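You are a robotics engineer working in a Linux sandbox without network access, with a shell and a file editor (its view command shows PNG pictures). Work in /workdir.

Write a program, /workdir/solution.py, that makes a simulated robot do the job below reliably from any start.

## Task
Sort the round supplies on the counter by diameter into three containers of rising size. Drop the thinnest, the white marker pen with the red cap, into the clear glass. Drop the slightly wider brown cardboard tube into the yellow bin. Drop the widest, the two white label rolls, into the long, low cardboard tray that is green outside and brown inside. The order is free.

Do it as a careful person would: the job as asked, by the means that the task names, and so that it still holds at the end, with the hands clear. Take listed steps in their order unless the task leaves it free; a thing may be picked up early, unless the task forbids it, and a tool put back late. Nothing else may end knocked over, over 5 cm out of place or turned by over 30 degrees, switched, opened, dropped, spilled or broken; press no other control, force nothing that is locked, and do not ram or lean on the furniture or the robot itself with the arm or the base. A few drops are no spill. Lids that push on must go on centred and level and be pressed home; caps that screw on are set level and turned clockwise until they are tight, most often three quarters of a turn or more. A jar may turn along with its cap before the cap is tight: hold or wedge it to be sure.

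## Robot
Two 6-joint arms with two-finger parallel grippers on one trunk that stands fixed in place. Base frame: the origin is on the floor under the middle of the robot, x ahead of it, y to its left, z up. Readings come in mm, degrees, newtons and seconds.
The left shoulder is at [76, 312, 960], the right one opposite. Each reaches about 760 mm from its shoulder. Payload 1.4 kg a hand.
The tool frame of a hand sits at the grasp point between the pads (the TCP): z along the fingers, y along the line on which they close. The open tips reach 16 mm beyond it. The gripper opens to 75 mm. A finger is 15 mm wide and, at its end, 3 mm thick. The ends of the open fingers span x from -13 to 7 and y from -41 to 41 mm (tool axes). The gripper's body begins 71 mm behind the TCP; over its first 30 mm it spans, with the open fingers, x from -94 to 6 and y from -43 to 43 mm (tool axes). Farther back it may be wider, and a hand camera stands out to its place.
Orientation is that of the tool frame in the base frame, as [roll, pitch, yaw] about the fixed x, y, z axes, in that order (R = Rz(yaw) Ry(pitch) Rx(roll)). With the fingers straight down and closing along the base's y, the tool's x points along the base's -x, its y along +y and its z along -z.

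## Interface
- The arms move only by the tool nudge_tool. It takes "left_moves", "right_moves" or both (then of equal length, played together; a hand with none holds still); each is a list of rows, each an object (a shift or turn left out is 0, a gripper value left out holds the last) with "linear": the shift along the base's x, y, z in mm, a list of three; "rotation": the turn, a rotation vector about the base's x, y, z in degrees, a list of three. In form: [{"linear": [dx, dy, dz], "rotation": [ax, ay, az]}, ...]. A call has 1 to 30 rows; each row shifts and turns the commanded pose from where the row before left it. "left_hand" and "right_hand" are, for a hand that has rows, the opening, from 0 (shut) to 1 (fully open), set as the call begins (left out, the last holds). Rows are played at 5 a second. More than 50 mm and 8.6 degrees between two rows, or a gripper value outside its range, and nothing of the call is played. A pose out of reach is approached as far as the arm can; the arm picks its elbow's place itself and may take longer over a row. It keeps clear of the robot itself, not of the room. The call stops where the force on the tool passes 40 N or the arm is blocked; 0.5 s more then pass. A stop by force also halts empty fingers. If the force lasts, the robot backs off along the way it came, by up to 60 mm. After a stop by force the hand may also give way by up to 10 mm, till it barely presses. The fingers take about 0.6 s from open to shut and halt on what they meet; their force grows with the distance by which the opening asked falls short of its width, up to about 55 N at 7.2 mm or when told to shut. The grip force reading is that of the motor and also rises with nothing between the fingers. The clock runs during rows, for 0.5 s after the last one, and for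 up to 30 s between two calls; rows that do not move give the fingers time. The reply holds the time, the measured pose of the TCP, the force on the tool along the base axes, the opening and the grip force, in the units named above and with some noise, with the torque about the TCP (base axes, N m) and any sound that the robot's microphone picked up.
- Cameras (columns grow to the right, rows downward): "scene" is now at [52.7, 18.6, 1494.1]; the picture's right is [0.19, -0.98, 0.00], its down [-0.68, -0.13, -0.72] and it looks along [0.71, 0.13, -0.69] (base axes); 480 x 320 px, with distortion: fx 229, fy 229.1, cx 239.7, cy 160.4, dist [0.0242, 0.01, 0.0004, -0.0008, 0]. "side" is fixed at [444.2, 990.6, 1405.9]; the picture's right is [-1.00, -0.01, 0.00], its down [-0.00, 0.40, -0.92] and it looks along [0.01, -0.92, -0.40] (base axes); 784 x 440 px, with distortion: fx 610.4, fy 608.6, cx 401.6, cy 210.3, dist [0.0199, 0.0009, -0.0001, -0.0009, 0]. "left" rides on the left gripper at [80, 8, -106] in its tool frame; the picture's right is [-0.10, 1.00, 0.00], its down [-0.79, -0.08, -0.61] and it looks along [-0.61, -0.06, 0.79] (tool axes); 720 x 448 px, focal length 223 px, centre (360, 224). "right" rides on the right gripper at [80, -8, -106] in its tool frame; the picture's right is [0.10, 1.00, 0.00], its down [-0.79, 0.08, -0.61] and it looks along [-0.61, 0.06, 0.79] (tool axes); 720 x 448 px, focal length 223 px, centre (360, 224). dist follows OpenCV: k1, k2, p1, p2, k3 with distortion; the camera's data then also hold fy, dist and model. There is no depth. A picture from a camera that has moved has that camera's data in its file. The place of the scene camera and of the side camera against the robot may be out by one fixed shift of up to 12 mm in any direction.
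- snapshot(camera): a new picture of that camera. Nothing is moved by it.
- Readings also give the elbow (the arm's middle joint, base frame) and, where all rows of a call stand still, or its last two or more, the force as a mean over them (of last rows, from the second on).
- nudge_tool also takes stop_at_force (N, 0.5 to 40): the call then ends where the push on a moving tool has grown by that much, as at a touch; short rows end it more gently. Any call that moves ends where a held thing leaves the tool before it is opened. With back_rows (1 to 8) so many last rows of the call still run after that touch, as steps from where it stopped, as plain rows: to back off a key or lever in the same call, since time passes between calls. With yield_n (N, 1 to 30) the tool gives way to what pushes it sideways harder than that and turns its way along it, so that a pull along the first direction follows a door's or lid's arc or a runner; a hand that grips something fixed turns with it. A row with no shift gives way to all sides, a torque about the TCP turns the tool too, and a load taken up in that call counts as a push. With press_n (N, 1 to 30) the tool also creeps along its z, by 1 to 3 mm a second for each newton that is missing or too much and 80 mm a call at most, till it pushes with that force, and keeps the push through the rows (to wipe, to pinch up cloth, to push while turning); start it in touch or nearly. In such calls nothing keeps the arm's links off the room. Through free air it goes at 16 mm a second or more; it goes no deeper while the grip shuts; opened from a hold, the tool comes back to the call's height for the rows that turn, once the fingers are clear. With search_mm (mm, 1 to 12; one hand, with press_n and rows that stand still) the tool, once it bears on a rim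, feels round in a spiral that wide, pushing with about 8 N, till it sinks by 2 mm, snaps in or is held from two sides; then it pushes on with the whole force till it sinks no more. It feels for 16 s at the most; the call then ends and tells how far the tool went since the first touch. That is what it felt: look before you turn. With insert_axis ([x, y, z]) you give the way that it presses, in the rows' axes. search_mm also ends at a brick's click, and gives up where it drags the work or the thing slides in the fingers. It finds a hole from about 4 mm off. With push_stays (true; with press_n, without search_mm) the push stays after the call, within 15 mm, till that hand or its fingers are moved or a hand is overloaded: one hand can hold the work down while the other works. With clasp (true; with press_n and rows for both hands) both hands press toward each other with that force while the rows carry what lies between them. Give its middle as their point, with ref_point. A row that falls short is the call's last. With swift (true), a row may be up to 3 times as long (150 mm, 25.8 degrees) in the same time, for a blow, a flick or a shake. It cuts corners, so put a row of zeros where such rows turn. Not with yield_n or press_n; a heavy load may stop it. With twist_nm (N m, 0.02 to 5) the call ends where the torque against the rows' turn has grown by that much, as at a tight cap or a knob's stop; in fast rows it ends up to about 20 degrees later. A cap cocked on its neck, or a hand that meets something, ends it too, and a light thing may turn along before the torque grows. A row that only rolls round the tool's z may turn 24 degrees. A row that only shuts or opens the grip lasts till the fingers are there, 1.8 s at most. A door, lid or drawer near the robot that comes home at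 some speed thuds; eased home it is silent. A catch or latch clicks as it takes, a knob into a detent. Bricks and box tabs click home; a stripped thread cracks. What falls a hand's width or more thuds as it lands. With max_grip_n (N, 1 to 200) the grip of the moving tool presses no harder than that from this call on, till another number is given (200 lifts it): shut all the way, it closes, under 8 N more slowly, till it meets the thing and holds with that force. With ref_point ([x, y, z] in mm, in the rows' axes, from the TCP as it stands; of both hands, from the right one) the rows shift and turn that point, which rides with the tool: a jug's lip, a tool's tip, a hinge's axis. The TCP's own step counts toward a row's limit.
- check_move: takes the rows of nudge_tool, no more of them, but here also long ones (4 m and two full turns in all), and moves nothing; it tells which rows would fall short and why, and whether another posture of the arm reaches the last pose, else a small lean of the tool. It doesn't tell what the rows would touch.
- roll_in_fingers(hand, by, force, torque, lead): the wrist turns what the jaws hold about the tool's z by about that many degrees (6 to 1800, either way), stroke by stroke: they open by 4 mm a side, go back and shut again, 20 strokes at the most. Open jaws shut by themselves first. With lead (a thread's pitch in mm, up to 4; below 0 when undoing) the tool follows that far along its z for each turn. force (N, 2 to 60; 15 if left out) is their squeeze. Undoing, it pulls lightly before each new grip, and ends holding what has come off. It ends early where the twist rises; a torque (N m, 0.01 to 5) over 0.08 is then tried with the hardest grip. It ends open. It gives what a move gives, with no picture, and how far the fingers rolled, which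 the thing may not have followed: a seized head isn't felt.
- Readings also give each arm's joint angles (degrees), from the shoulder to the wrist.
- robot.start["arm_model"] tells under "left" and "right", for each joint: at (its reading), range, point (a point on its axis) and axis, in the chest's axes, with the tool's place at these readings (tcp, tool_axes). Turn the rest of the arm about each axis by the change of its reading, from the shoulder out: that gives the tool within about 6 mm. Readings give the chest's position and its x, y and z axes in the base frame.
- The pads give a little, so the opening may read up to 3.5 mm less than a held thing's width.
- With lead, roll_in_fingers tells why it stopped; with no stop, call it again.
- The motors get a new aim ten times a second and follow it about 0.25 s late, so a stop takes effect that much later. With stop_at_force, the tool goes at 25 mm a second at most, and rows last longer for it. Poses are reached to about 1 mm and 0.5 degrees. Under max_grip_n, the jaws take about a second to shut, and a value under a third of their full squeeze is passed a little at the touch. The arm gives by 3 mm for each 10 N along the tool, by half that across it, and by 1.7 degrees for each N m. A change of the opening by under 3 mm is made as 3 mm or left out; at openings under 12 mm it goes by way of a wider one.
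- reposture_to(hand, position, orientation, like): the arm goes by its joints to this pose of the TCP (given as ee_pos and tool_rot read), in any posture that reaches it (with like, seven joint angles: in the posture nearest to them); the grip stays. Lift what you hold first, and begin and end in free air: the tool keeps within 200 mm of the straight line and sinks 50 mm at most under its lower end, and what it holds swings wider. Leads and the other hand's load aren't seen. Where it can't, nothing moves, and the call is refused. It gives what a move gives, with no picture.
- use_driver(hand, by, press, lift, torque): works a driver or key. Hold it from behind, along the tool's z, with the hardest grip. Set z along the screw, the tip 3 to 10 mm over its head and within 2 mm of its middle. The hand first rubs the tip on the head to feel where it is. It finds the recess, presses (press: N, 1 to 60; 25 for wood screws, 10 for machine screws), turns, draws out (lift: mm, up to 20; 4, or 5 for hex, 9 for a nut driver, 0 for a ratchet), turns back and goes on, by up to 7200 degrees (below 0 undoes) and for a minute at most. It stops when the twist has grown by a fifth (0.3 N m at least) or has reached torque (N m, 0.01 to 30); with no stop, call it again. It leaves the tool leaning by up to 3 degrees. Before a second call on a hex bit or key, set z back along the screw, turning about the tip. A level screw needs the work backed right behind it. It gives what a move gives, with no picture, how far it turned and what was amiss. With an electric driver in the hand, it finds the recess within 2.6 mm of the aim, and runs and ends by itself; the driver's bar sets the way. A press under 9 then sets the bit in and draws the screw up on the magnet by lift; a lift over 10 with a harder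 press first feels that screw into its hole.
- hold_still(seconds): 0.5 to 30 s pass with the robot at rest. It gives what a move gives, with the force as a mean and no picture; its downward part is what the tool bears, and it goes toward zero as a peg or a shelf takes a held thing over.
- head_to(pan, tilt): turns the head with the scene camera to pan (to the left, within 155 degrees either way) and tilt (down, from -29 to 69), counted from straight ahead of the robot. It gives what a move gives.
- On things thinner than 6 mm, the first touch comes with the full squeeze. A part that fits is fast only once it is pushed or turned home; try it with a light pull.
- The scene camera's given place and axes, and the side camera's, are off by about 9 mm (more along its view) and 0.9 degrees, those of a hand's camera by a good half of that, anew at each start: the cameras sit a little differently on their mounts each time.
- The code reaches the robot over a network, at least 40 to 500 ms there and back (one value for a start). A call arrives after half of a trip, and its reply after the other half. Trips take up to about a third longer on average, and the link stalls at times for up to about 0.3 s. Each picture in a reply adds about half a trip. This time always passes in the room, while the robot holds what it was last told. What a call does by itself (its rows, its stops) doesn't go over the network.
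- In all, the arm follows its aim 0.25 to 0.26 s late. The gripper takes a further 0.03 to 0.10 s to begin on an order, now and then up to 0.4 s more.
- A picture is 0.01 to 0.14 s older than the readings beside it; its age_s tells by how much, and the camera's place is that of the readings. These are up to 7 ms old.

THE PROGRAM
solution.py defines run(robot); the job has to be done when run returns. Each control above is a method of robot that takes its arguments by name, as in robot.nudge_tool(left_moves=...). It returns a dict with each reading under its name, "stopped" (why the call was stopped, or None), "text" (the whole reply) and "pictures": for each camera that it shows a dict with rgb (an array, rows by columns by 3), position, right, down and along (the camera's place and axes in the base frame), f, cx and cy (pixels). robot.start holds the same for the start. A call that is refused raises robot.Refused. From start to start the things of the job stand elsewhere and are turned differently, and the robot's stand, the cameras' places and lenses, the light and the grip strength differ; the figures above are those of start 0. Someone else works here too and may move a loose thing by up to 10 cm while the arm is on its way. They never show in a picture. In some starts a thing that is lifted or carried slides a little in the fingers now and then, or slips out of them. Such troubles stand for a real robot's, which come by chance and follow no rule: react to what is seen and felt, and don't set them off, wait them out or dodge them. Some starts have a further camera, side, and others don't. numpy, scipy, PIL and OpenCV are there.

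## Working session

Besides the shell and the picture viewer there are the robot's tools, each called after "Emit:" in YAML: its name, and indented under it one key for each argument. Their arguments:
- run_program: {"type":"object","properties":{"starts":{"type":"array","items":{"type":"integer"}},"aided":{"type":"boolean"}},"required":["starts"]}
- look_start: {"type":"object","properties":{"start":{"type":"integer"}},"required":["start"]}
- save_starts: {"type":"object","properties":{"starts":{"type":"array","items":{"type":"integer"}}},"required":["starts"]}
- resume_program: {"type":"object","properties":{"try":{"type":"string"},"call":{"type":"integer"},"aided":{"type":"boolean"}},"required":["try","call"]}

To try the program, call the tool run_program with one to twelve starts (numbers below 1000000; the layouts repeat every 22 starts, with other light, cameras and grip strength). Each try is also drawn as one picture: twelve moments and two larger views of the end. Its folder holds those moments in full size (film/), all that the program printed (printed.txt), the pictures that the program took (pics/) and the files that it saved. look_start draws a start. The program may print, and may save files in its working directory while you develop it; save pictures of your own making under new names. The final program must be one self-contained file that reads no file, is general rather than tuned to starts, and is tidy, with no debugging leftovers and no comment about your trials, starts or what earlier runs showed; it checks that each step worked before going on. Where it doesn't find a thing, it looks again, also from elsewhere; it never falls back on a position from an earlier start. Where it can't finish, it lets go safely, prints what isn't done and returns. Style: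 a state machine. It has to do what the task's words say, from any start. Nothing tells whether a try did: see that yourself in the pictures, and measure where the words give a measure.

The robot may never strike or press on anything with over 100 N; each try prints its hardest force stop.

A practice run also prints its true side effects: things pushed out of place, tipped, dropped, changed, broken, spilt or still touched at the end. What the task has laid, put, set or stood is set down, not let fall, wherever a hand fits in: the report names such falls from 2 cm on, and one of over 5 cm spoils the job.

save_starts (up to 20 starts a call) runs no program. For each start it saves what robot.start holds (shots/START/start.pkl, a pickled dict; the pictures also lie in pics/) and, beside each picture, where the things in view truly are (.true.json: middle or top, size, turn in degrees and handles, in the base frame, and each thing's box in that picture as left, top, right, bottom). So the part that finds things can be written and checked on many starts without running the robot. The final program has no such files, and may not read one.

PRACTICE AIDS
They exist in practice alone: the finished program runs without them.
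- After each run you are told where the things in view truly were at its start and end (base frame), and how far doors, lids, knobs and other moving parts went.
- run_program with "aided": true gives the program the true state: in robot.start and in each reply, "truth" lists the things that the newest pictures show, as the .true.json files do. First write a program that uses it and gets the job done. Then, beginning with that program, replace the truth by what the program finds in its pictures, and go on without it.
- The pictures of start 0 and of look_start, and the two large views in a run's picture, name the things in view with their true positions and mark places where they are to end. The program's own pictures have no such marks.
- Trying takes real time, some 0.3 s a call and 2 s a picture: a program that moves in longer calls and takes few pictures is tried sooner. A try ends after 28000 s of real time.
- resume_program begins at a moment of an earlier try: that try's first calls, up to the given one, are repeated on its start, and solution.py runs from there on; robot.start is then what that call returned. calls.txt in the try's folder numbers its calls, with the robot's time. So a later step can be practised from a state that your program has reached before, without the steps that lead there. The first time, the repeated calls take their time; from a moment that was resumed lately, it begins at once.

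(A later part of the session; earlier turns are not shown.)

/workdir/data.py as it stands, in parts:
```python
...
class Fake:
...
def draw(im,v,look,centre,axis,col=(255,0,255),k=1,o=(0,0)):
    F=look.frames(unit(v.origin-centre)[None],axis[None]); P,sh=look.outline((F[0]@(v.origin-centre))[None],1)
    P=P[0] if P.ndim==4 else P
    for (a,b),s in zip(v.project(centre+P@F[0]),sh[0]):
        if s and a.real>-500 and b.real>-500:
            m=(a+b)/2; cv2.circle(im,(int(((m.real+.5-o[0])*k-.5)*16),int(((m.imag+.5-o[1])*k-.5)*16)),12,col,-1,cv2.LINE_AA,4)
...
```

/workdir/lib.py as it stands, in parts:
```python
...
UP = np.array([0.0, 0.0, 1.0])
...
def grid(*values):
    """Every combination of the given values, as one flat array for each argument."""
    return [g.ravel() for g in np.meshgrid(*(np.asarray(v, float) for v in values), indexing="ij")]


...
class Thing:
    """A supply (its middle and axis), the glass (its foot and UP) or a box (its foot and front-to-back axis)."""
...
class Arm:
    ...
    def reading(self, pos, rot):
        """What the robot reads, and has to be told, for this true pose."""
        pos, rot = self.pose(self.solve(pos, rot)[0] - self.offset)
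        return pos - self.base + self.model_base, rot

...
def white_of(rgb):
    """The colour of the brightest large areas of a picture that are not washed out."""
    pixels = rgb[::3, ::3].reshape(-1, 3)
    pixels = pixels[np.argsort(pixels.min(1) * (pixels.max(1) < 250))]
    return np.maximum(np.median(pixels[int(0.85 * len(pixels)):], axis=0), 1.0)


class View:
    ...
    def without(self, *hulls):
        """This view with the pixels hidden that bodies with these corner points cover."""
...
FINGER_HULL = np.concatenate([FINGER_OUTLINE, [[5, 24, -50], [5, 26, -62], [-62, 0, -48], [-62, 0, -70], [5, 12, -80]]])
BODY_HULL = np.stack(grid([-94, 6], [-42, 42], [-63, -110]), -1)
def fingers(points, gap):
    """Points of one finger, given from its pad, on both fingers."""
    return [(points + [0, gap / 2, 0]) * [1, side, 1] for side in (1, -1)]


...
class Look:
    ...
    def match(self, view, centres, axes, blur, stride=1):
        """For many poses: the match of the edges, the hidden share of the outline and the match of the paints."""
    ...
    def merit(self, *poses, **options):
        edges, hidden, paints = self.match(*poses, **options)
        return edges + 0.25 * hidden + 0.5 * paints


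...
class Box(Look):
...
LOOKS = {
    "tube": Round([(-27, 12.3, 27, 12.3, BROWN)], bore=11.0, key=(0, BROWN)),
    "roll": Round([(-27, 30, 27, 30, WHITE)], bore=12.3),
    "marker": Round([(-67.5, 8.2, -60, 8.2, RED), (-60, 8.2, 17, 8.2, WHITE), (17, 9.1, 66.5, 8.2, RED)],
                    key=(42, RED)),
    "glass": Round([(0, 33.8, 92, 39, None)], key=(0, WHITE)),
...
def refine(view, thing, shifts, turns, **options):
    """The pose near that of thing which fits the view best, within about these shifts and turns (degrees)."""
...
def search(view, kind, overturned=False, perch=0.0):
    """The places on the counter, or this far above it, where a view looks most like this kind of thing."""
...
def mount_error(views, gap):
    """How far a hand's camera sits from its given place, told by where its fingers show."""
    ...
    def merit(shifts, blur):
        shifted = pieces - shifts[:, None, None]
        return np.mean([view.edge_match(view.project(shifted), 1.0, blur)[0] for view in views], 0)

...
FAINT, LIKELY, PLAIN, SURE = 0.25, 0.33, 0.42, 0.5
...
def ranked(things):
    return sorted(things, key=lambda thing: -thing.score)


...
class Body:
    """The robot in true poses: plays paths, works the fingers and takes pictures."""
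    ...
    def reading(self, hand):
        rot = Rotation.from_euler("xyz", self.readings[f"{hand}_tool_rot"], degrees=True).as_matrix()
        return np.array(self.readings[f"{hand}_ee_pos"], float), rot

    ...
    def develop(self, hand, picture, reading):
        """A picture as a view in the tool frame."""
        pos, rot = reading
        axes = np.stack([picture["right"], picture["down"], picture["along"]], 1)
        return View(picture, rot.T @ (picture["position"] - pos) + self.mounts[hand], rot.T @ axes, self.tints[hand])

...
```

View /workdir/tmp19.png

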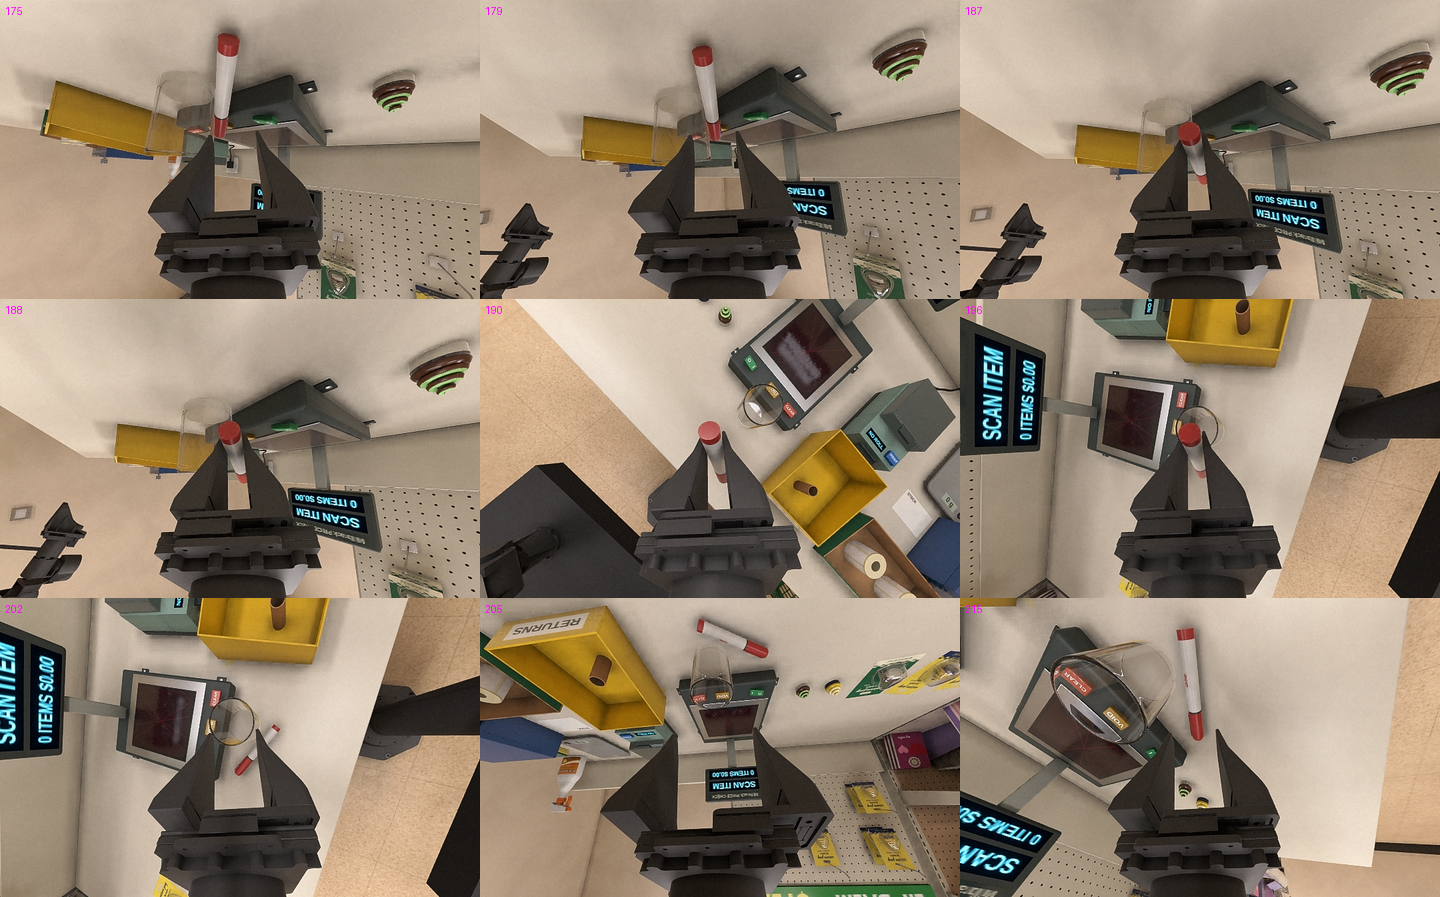

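```bash
cd /workdir && cat > t_load.py <<'E'
from data import *
import json,re
np.set_printoptions(suppress=True,precision=1,linewidth=200)
S=pickle.load(open('shots/0/start.pkl','rb')); B=Body(Fake(S)); P0=S['pictures']['left']; rd=B.reading('left')
run='runs/025_start1019/pics/'
def pic(f):
    p=dict(P0); j=json.load(open(run+f+'_left.json')); p['f']=j['f']; p['rgb']=cv2.imread(run+f+'_left.png')[...,::-1].copy(); return p
white=np.mean([white_of(pic(f)['rgb']) for f in('003','007')],0); B.tints['left']=white/white.mean()
B.mounts['left']=mount_error([B.develop('left',pic(f),rd) for f in('000','003','007')],75.)
def tv(f,gap=16.): return B.develop('left',pic(f),rd).without(*(fingers(FINGER_HULL,gap)+[BODY_HULL]))
def desc(t): return '%.2f c=%s ang %.0f'%(t.score,t.centre,np.degrees(np.arctan2(t.axis[0],t.axis[2])))
def exhaustive(v):
    a,s,z=grid(np.radians(np.arange(0,360,3)),np.arange(-66,67,4),[-8,-2,4,10,16])
    ax=np.stack([np.sin(a),0*a,np.cos(a)],-1); c=ax*s[:,None]+np.outer(z,UP)
    m=np.concatenate([LOOKS['marker'].merit(v,c[i:i+2000],ax[i:i+2000],2,stride=2) for i in range(0,len(c),2000)])
    out=[refine(v,Thing('marker',c[i],ax[i]),[4,.7,4],[1,4,1],count=300) for i in np.argsort(-m)[:40:5]]
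    return max(out,key=lambda t:t.score)
if __name__=='__main__':
    print(B.mounts['left'])
    for seq in(['150','152','155'],['187','188','190','196'],['223','225','227']):
        load=None
        for f in seq:
            v=tv(f); best=exhaustive(v); load=load or best
            seen=refine(v,load,[6,0.7,6],[1,10,1],count=400)
            print(f,'wide',desc(best),'| narrow',desc(seen)); load=seen if seen.score>LIKELY else load
    sc={}
    for r in sum((glob.glob('runs/%s*/out.txt'%a) for a in('012','013','017','020')),[]):
        kind=None
        for line in open(r):
            m=re.match(r'\s+(tube|roll|marker) (left|right)',line)
            if m: kind=m[1]
            m=re.match(r'\s+load ([\d.]+) (same|d=[\d.]+) \[(.*?)\]',line)
            if m: sc.setdefault(kind,[]).append((float(m[1]),float(m[2][2:]) if m[2]!='same' else -1,np.linalg.norm(np.array(m[3].split(),float))))
    for k,v in sc.items():
        v=np.array(v); print(k,len(v),'score pct',np.percentile(v[:,0],[0,2,10,50])*100,'same',(v[:,1]<0).sum(),'d pct',np.percentile(v[:,1],[50,90,98,100]))
    v=np.array(sc['marker']); print('far holds',v[v[:,2]>45][:,1]); 
E
python t_load.py
```

```text
[-0.4  5.7  0.8]
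150 wide 0.61 c=[33.6  0.3 -0.5] ang 101 | narrow 0.61 c=[33.6  0.3 -0.5] ang 101
152 wide 0.38 c=[44.5 -0.2  4.2] ang 93 | narrow 0.36 c=[39.   1.1  0.3] ang 103
155 wide 0.33 c=[37.3  0.5  5.7] ang 101 | narrow 0.33 c=[37.3  0.9  5.2] ang 102
187 wide 0.76 c=[-7.9  0.2 36.6] ang -32 | narrow 0.75 c=[-8.   0.2 36.8] ang -32
188 wide 0.76 c=[-7.8  0.2 36.4] ang -32 | narrow 0.76 c=[-8.   0.2 36.7] ang -32
190 wide 0.80 c=[-7.9 -0.2 39. ] ang -31 | narrow 0.80 c=[-8.1 -0.3 39.3] ang -31
196 wide 0.60 c=[-12.1   0.2  34.4] ang -35 | narrow 0.60 c=[-9.9 -0.2 35.6] ang -33
223 wide 0.40 c=[33.1  0.1 11.5] ang -85 | narrow 0.40 c=[33.   0.1 11.9] ang -86
225 wide 0.69 c=[33.   0.   9.7] ang -83 | narrow 0.67 c=[33.  -0.   9.8] ang -83
227 wide 0.60 c=[32.8 -0.1  9.4] ang -84 | narrow 0.60 c=[32.8 -0.1  9.3] ang -84
tube 178 score pct [51.  53.5 65.  75. ] same 7 d pct [ 1.   6.8  9.7 13.9]
roll 188 score pct [58.  61.7 65.  79. ] same 3 d pct [ 1.7  8.3 16.1 28.7]
marker 88 score pct [46.  50.5 53.  67. ] same 0 d pct [ 1.7  5.5  9.4 13.2]
far holds [ 3.   8.1  7.7  3.4  0.6  8.6  5.4  3.2 13.2  1.5  3.7  2.9  1.3  2.5]
```

```bash
cd /workdir && cat > t_load2.py <<'E'
from t_load import *
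ims=[]
for f in('150','152','155','196'):
    v=tv(f); res=[]
    for a0 in (range(45,110,10) if f!='196' else range(-50,-10,10)):
        a=np.radians(a0); ax=np.array([np.sin(a),0,np.cos(a)])
        res.append(refine(v,Thing('marker',ax*42+UP*8,ax),[8,3,8],[5,8,5],count=600))
    res=ranked(res); t=res[0]
    print(f,[desc(t)+' y%.2f'%t.axis[1] for t in res[:3]],[float('%.2f'%x[0]) for x in LOOKS['marker'].match(v,t.centre[None],t.axis[None],0)])
    im=v.rgb[...,::-1].copy(); draw(im,v,LOOKS['marker'],t.centre,t.axis,(0,255,0)); ims.append(im[:320,250:470])
cv2.imwrite('tmp19.png',cv2.resize(np.hstack(ims),None,fx=1.5,fy=1.5,interpolation=cv2.INTER_CUBIC))
E
python t_load2.py
```

```text
150 ['0.59 c=[32.9 -1.3  6.8] ang 108 y0.03', '0.57 c=[31.9 -0.3  2.6] ang 100 y-0.01', '0.57 c=[32.6 -1.   5.3] ang 105 y0.02'] [0.5, 0.31, 0.8]
152 ['0.66 c=[37.9 -4.3 25.8] ang 77 y-0.10', '0.65 c=[37.1 -4.6 27.7] ang 74 y-0.11', '0.63 c=[35.8 -5.1 31.7] ang 68 y-0.12'] [0.54, 0.24, 0.92]
155 ['0.64 c=[38.  -4.8 30.8] ang 63 y-0.13', '0.64 c=[38.  -4.9 30.9] ang 63 y-0.13', '0.64 c=[38.  -4.9 30.9] ang 63 y-0.13'] [0.6, 0.18, 0.88]
196 ['0.55 c=[-9.9  0.2 36.4] ang -32 y-0.01', '0.52 c=[-10.8   0.5  36.4] ang -33 y-0.01', '0.52 c=[-8.9 -5.2 56.9] ang -23 y-0.07'] [0.33, 0.56, 1.0]
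```

View /workdir/tmp19.png

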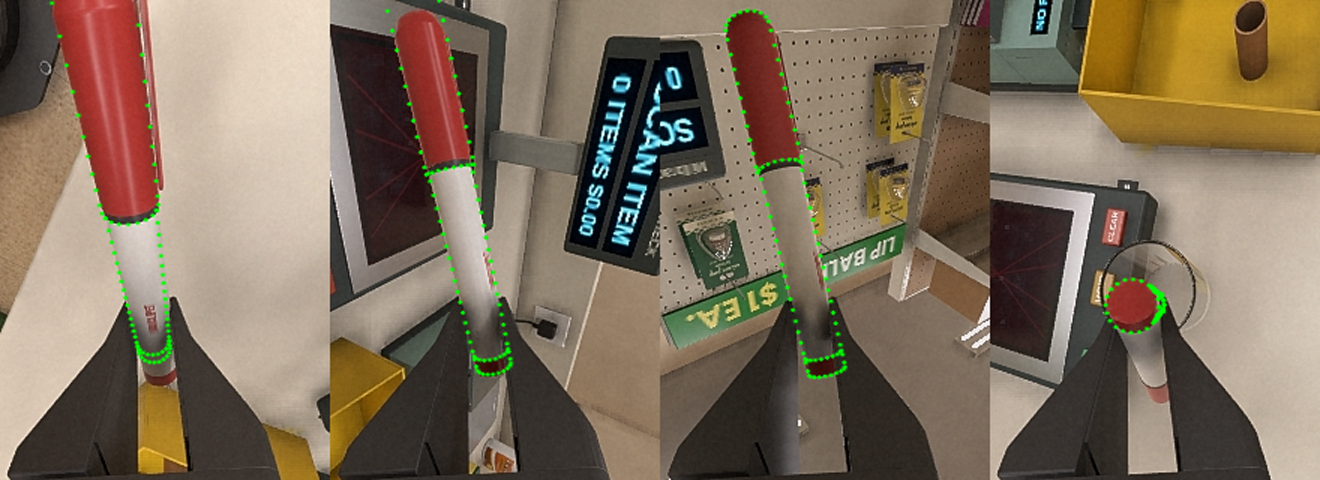

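```bash
cd /workdir
python - <<'E'
import json,cv2,numpy as np,re,glob
ims=[]
for f in('101','130','163','205','236'):
    j=json.load(open(f'runs/025_start1019/pics/{f}_left.json')); print(f,j['position'])
    ims.append(cv2.imread(f'runs/025_start1019/pics/{f}_left.png')[20:200,270:460])
cv2.imwrite('tmp19.png',cv2.resize(np.hstack(ims),None,fx=1.5,fy=1.5,interpolation=cv2.INTER_CUBIC))
for r in sorted(sum((glob.glob('runs/%s*/out.txt'%a) for a in('012','013','017','020')),[])):
    t=open(r).read(); t=t[t.rfind('marker left'):]
    L=re.findall(r'load ([\d.]+) \S+ \[(.*?)\] ang (-?\d+)',t)
    print(r[5:-8],re.search(r'cost \S+ tilt \S+',t)[0],' | '.join('%s [%s] %s'%(s,' '.join('%.0f'%float(x) for x in c.split()[::2]),a) for s,c,a in L))
E
```

```text
101 [375.9, 211.7, 1143.2]
130 [377.2, 212.3, 1140.5]
163 [379.8, 210.3, 1149.1]
205 [377.9, 211.4, 1143.9]
236 [377.2, 209.4, 1148.0]
012_start0 cost 3.3 tilt 20 0.70 [36 -5] 110 | 0.53 [37 -5] 110 | 0.63 [36 -3] 110 | 0.58 [36 -4] 111
012_start1 cost 5.0 tilt 20 0.78 [31 0] 111 | 0.64 [31 -0] 110 | 0.64 [31 -1] 111 | 0.60 [31 -0] 111
012_start4 cost 4.5 tilt 35 0.53 [-34 35] 124 | 0.52 [-37 42] 123 | 0.51 [-35 40] 124 | 0.53 [-35 39] 124
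012_start5 cost 2.4 tilt 10 0.74 [35 4] 100 | 0.66 [35 5] 100 | 0.70 [35 5] 100 | 0.72 [34 5] 100
012_start6 cost 1.6 tilt -40 0.80 [27 34] 48 | 0.73 [27 34] 47 | 0.66 [27 34] 48 | 0.64 [28 36] 49
012_start7 cost 1.6 tilt -0 0.67 [35 8] 89 | 0.71 [35 8] 89 | 0.61 [35 8] 89 | 0.63 [35 6] 90
012_start8 cost 1.5 tilt -35 0.56 [25 35] -120 | 0.71 [26 30] -123 | 0.72 [26 32] -122 | 0.73 [27 31] -123 | 0.73 [26 31] -123 | 0.67 [26 32] -122 | 0.73 [26 31] -123 | 0.70 [27 31] -122
012_start9 cost 1.9 tilt -30 0.69 [30 28] -117 | 0.73 [29 28] -117 | 0.74 [30 28] -118 | 0.73 [30 28] -117
013_start10 cost 2.7 tilt 15 0.79 [33 -0] -73 | 0.77 [33 -0] -73 | 0.61 [32 0] -74
013_start11 cost 1.6 tilt -25 0.74 [32 25] -114 | 0.72 [32 22] -116 | 0.70 [32 25] -116
013_start12 cost 6.3 tilt 35 0.68 [-26 34] -54 | 0.70 [-25 35] -54 | 0.69 [-26 35] -54
013_start14 cost 1.7 tilt -5 0.74 [33 11] 85 | 0.66 [34 10] 85 | 0.69 [33 11] 85
013_start15 cost 1.4 tilt -30 0.81 [30 26] 59 | 0.71 [30 26] 58 | 0.67 [30 26] 58
013_start16 cost 1.5 tilt -25 0.66 [32 26] -111 | 0.69 [31 26] -112 | 0.69 [32 26] -113
013_start17 cost 1.7 tilt -40 0.73 [25 34] 48 | 0.64 [24 34] 48 | 0.52 [24 35] 47
013_start18 cost 3.7 tilt 20 0.70 [30 -5] 110 | 0.66 [30 -5] 110 | 0.63 [28 -2] 109
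013_start19 cost 2.2 tilt -40 0.59 [21 36] -128 | 0.72 [22 35] -129 | 0.63 [21 35] -129
013_start20 cost 5.1 tilt 35 0.49 [-33 36] 125 | 0.60 [-36 38] 123 | 0.53 [-35 39] 125
017_start23 cost 2.9 tilt -5 0.67 [31 13] -92 | 0.67 [31 13] -92 | 0.59 [30 14] -90
017_start28 cost 2.3 tilt -40 0.81 [25 36] 47 | 0.68 [21 41] 40 | 0.64 [20 42] 40
017_start32 cost 2.9 tilt 15 0.73 [35 0] -72 | 0.71 [35 0] -72 | 0.55 [35 0] -73
017_start36 cost 1.6 tilt -10 0.73 [33 14] 80 | 0.68 [32 16] 77 | 0.62 [32 14] 79
020_start56 cost 6.4 tilt 35 0.70 [-27 37] -55 | 0.61 [-27 37] -54 | 0.58 [-27 37] -54
020_start62 cost 3.8 tilt 20 0.61 [32 -2] 109 | 0.63 [32 -2] 110 | 0.63 [32 -3] 110
020_start64 cost 5.2 tilt 35 0.55 [-28 33] 125 | 0.46 [-28 32] 126 | 0.53 [-29 34] 125
```

View /workdir/tmp19.png

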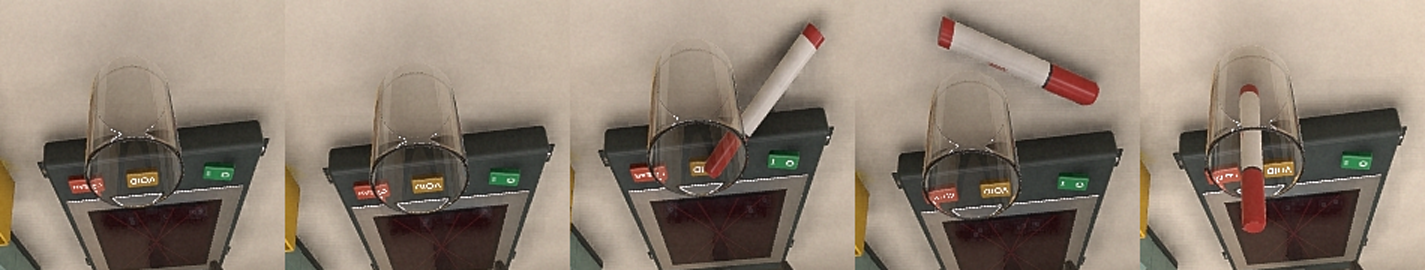

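```bash
cd /workdir && md5sum solution.py final_v1.py && wc -l src/*.py && cat src/p4_job.py
```

```text
fe073558840671c127429685e65bad43  solution.py
fe073558840671c127429685e65bad43  final_v1.py
  195 src/p0_head.py
  130 src/p1_arm.py
  207 src/p2_plan.py
  100 src/p2_scene.py
  371 src/p2_see.py
  119 src/p3_body.py
  310 src/p4_job.py
   24 src/x1.py
   25 src/x2.py
   58 src/x3.py
   94 src/x_aided.py
   67 src/x_log.py
   14 src/x_truth.py
   11 src/x_util.py
 1725 total


# ---------------------------------------------------------------- the job

# Poses of the left hand (the right one mirrors them): x, y, z in mm, then azimuth and tilt in degrees.
LOOKOUTS = [(500, 200, 1090, 0, 32), (400, 220, 1045, 0, 20), (470, 380, 1080, 15, 28), (450, 130, 1130, -15, 33),
            (350, 300, 1010, 0, 5)]
USUAL_LOOKOUTS = 2
PARKED = (360, 430, 1060, 10, 25)
CLEAR_HEIGHT = COUNTER + 125
MAX_PICKS = 6
MAX_CARRIES = 6
MAX_SEARCHES = 3
MAX_ALARMS = 3
MAX_FAULTS = 4


class State(Enum):
    RAISE = auto()
    CALIBRATE = auto()
    SURVEY = auto()
    CHOOSE = auto()
    APPROACH = auto()
    AIM = auto()
    GRIP = auto()
    LIFT = auto()
    CARRY = auto()
    ALIGN = auto()
    LOWER = auto()
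    RELEASE = auto()
    VERIFY = auto()
    PUT_BACK = auto()
    LET_GO = auto()
    FINISH = auto()
    END = auto()


@dataclass
class Job:
    """One supply on its way: load is the supply in the tool frame while it is held."""
    thing: Thing
    hand: str
    grasp: Stroke
    place: Stroke = None
    load: Thing = None
    carries: int = 0
    stand_off: float = 0.0

    @property
    def size(self):
        return SUPPLIES[self.thing.kind]


class Sorter:
    """The state machine: each state is the method of its name, which returns the next state."""

    def __init__(self, robot):
        self.body, self.scene = Body(robot), Scene()
        self.first_shots = {hand: (robot.start["pictures"][hand], self.body.reading(hand)) for hand in HANDS}
        self.job = None
        self.picks = Counter()
        self.searches = self.alarms = self.faults = 0

    def step(self, state):
        try:
            return getattr(self, f"do_{state.name.lower()}")()
        except Exception as fault:
            return self.after_fault(state, repr(fault))

    def after_fault(self, state, reason):
        """The state that makes the hands safe, or tries again, after a refused call or another fault."""
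        print(f"{state.name} failed: {reason}")
        self.faults += 1
        if state is State.FINISH:
            return State.END
        if self.job and self.job.load and state is not State.PUT_BACK:
            return State.PUT_BACK
        if self.job and state is not State.LET_GO:
            return State.LET_GO
        if self.faults >= MAX_FAULTS:
            return State.FINISH
        return state if state in (State.RAISE, State.CALIBRATE) else State.SURVEY

    # -- helpers

    def planner(self, hand, without=None):
        return Planner(self.body.arms[hand], [thing for thing in self.scene.things if thing is not without])

    def station(self, hand, values):
        x, y, z, azimuth, tilt = values
        side = self.body.arms[hand].side
        return np.array([x, y * side, z]), tool_frame(np.radians(azimuth) * side, np.radians(tilt))

    def load(self, hand):
        return self.job.load if self.job and self.job.hand == hand else None

    def travel(self, goals):
        """Takes hands to their goals on clear paths; true if they got there."""
        paths = {hand: self.planner(hand).path(self.body.pose(hand), goal, self.body.gap(hand), self.load(hand))
                 for hand, goal in goals.items()}
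        return all(paths.values()) and self.body.follow(paths)

    def station_both(self, values):
        return self.travel({hand: self.station(hand, values) for hand in HANDS})

    def holding(self):
        return self.job.size.radius < self.body.gap(self.job.hand) < 2 * self.job.size.radius + 7

    def look_past_load(self):
        """Takes a picture, finds in it how the load sits, and gives the rest as a view in the tool frame."""
        job = self.job
        view = self.body.tool_view(job.hand)
        seen = refine(view, job.load, [6, 0.7, 6], [1, 10, 1], count=400)
        job.load = seen if seen.score > LIKELY else job.load
        return view.without(job.load.hull())

    def plan_place(self):
        job = self.job
        job.place = self.planner(job.hand).place(job.load, self.scene.home(job.thing.kind))
        return job.place is not None

    def unsorted(self):
        """How many of each supply are not known to be in their container."""
        return +Counter({kind: size.count - sum(map(self.scene.is_sorted, self.scene.of_kind(kind)))
                         for kind, size in SUPPLIES.items()})

    def carry_on(self):
        """Goes on with the load if it is still in the fingers."""
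        if self.holding():
            return State.CARRY
        print(f"The {self.job.thing.kind} slipped out of the fingers.")
        return State.LET_GO

    # -- states

    def do_raise(self):
        """Lifts both hands straight up over everything on the counter."""
        goals = {hand: self.body.pose(hand)[0] * [1, 1, 0] + UP * CLEAR_HEIGHT for hand in HANDS}
        paths = {hand: self.body.line(hand, pos, tool_frame(0.0, np.radians(10))) for hand, pos in goals.items()}
        return State.CALIBRATE if self.body.follow(paths, 0.6) else self.after_fault(State.RAISE, "a hand was stopped")

    def do_calibrate(self):
        shots = {hand: [self.first_shots[hand]] for hand in HANDS}
        for lookout in reversed(LOOKOUTS[:USUAL_LOOKOUTS]):
            self.station_both(lookout)
            for hand in HANDS:
                shots[hand].append(self.body.shoot(hand))
        for hand in HANDS:
            self.body.calibrate(hand, shots[hand])
        return State.SURVEY

    def do_survey(self):
        """Looks over the counter with both hands, from more places if something doesn't show."""
        self.job, views = None, []
        for hand in HANDS:
            if self.body.gap(hand) < FULL_GAP - 5:
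                self.body.grip(hand, FULL_GAP)
        for count, lookout in enumerate(LOOKOUTS, 1):
            self.station_both(lookout)
            views += [self.body.view(hand) for hand in HANDS]
            if count >= USUAL_LOOKOUTS:
                self.scene.rebuild(views)
                if not self.scene.missing():
                    break
        return State.CHOOSE

    def do_choose(self):
        """Picks the next supply, and the hand and the grasp for it."""
        for kind, size in SUPPLIES.items():
            home = self.scene.home(kind)
            if home is None or self.picks[kind] >= MAX_PICKS * size.count:
                continue
            jobs = [Job(thing, hand, self.planner(hand, thing).job(thing, home))
                    for thing in self.scene.of_kind(kind) if not home.holds(thing) for hand in HANDS]
            self.job = min((job for job in jobs if job.grasp), key=lambda job: job.grasp.cost, default=None)
            if self.job:
                self.picks[kind] += 1
                return State.APPROACH
        self.searches += 1
        return State.SURVEY if self.unsorted() and self.searches < MAX_SEARCHES else State.FINISH

    def do_approach(self):
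        job = self.job
        self.body.grip(job.hand, job.size.gap)
        goals = {hand: job.grasp.outside if hand == job.hand else self.station(hand, PARKED) for hand in HANDS}
        return State.AIM if self.travel(goals) and self.body.settle(job.hand, *job.grasp.outside) else State.SURVEY

    def do_aim(self):
        """Looks at the supply and its neighbours from close by, and corrects the grasp."""
        job, scene = self.job, self.scene
        view = self.body.view(job.hand)
        found = scene.track(view, job.thing)
        if found is None:
            return State.SURVEY
        if found.apart(job.thing) > SAME_PLACE:
            scene.update(job.thing, found)
            return State.CHOOSE
        neighbours = [thing for thing in scene.things if thing is not job.thing and not scene.is_sorted(thing)
                      and thing.distance(job.grasp.pos) < 150]
        if self.alarms < MAX_ALARMS and any(scene.has_moved(view, thing) for thing in neighbours):
            self.alarms += 1
            return State.SURVEY
        twist = turn(UP * np.arcsin(np.cross(job.thing.axis, found.axis)[2]))
        pos = found.centre + twist @ (job.grasp.pos - job.thing.centre)
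        pos[2] = job.grasp.pos[2] + 0.7 * np.clip(found.underside - job.thing.support, -4, 6)
        job.grasp = replace(job.grasp, pos=pos, rot=twist @ job.grasp.rot)
        scene.update(job.thing, found)
        return State.GRIP

    def do_grip(self):
        job, body = self.job, self.body
        if not body.settle(job.hand, *job.grasp.outside) or body.feel_to(job.hand, *job.grasp.inside) > 7:
            return State.LET_GO
        body.grip(job.hand, 0.0, max_grip_n=job.size.squeeze)
        if not self.holding():
            return State.LET_GO
        job.load = as_held(job.thing, *body.pose(job.hand))
        self.scene.things.remove(job.thing)
        return State.LIFT

    def do_lift(self):
        self.body.straight(self.job.hand, *self.job.grasp.outside)
        return self.carry_on()

    def do_carry(self):
        """Takes the load over its container, held so that the camera sees the container."""
        job = self.job
        job.carries += 1
        view = self.look_past_load()
        if job.carries > MAX_CARRIES or not self.plan_place():
            return State.PUT_BACK
        goal = self.planner(job.hand).vantage(view, self.scene.home(job.thing.kind), job.place.outside,
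                                              self.body.gap(job.hand), job.load, job.stand_off)
        return State.ALIGN if self.travel({job.hand: goal}) and self.holding() else self.carry_on()

    def do_align(self):
        """Looks where the container is now and brings the load right above its place."""
        job, home = self.job, self.scene.home(self.job.thing.kind)
        found = self.scene.track(self.look_past_load().moved(*self.body.pose(job.hand)), home)
        if found is None:
            job.stand_off = (job.stand_off + 50) % 150
            return State.CARRY
        moved = found.apart(home) > SAME_PLACE
        self.scene.update(home, found)
        if moved or job.stand_off or not self.plan_place():
            job.stand_off = 0.0
            return State.CARRY
        there = self.travel({job.hand: job.place.outside}) and self.body.settle(job.hand, *job.place.outside, 3.0)
        return State.LOWER if there and self.holding() else self.carry_on()

    def do_lower(self):
        """Lowers the load into the container, unless it has slid in the fingers or the container has moved."""
        job, body = self.job, self.body
        planned = job.load
        view = self.look_past_load().moved(*body.pose(job.hand))
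        if job.load.apart(planned) > 10 or self.scene.has_moved(view, self.scene.home(job.thing.kind)):
            return State.CARRY
        if body.feel_to(job.hand, *job.place.inside, 6.0) < 20:
            return State.RELEASE
        body.straight(job.hand, *job.place.outside)
        return self.carry_on()

    def do_release(self):
        job = self.job
        job.load = None
        self.body.grip(job.hand, job.size.gap)
        self.body.straight(job.hand, *job.place.outside)
        return State.VERIFY

    def do_verify(self):
        """Looks into the container for the supply; if it doesn't show there, the survey will hunt for it."""
        kind, view = self.job.thing.kind, self.body.view(self.job.hand)
        found = self.scene.overturned(view, kind) + ([] if kind == "marker" else search(view, kind))
        self.scene.admit(thing for thing in found if thing.score > CONVINCING[kind] and self.scene.is_sorted(thing))
        return State.SURVEY

    def do_put_back(self):
        """Sets a load that can't be delivered down where it was taken."""
        hand, grasp = self.job.hand, self.job.grasp
        for _ in range(3):
            if self.travel({hand: grasp.outside}) and self.body.settle(hand, *grasp.outside):
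                break
        self.body.feel_to(hand, *grasp.level_with(grasp.inside, self.body.pose(hand)))
        return State.LET_GO

    def do_let_go(self):
        """Opens the fingers and backs away from the counter."""
        job = self.job
        job.load = None
        self.body.grip(job.hand, job.size.gap)
        pose = self.body.pose(job.hand)
        clear = job.grasp.level_with(job.grasp.outside, pose)
        if clear[0][2] > pose[0][2] + 5:
            self.body.straight(job.hand, *clear)
        return State.SURVEY

    def do_finish(self):
        self.job = None
        for kind, count in self.unsorted().items():
            print(f"Not done: {count} x {kind} not seen in the {SUPPLIES[kind].home}.")
        if not self.unsorted():
            print("Done: all supplies are in their containers.")
        self.station_both(PARKED)
        return State.END


def run(robot):
    sorter, state = Sorter(robot), State.RAISE
    while state is not State.END:
        state = sorter.step(state)
```

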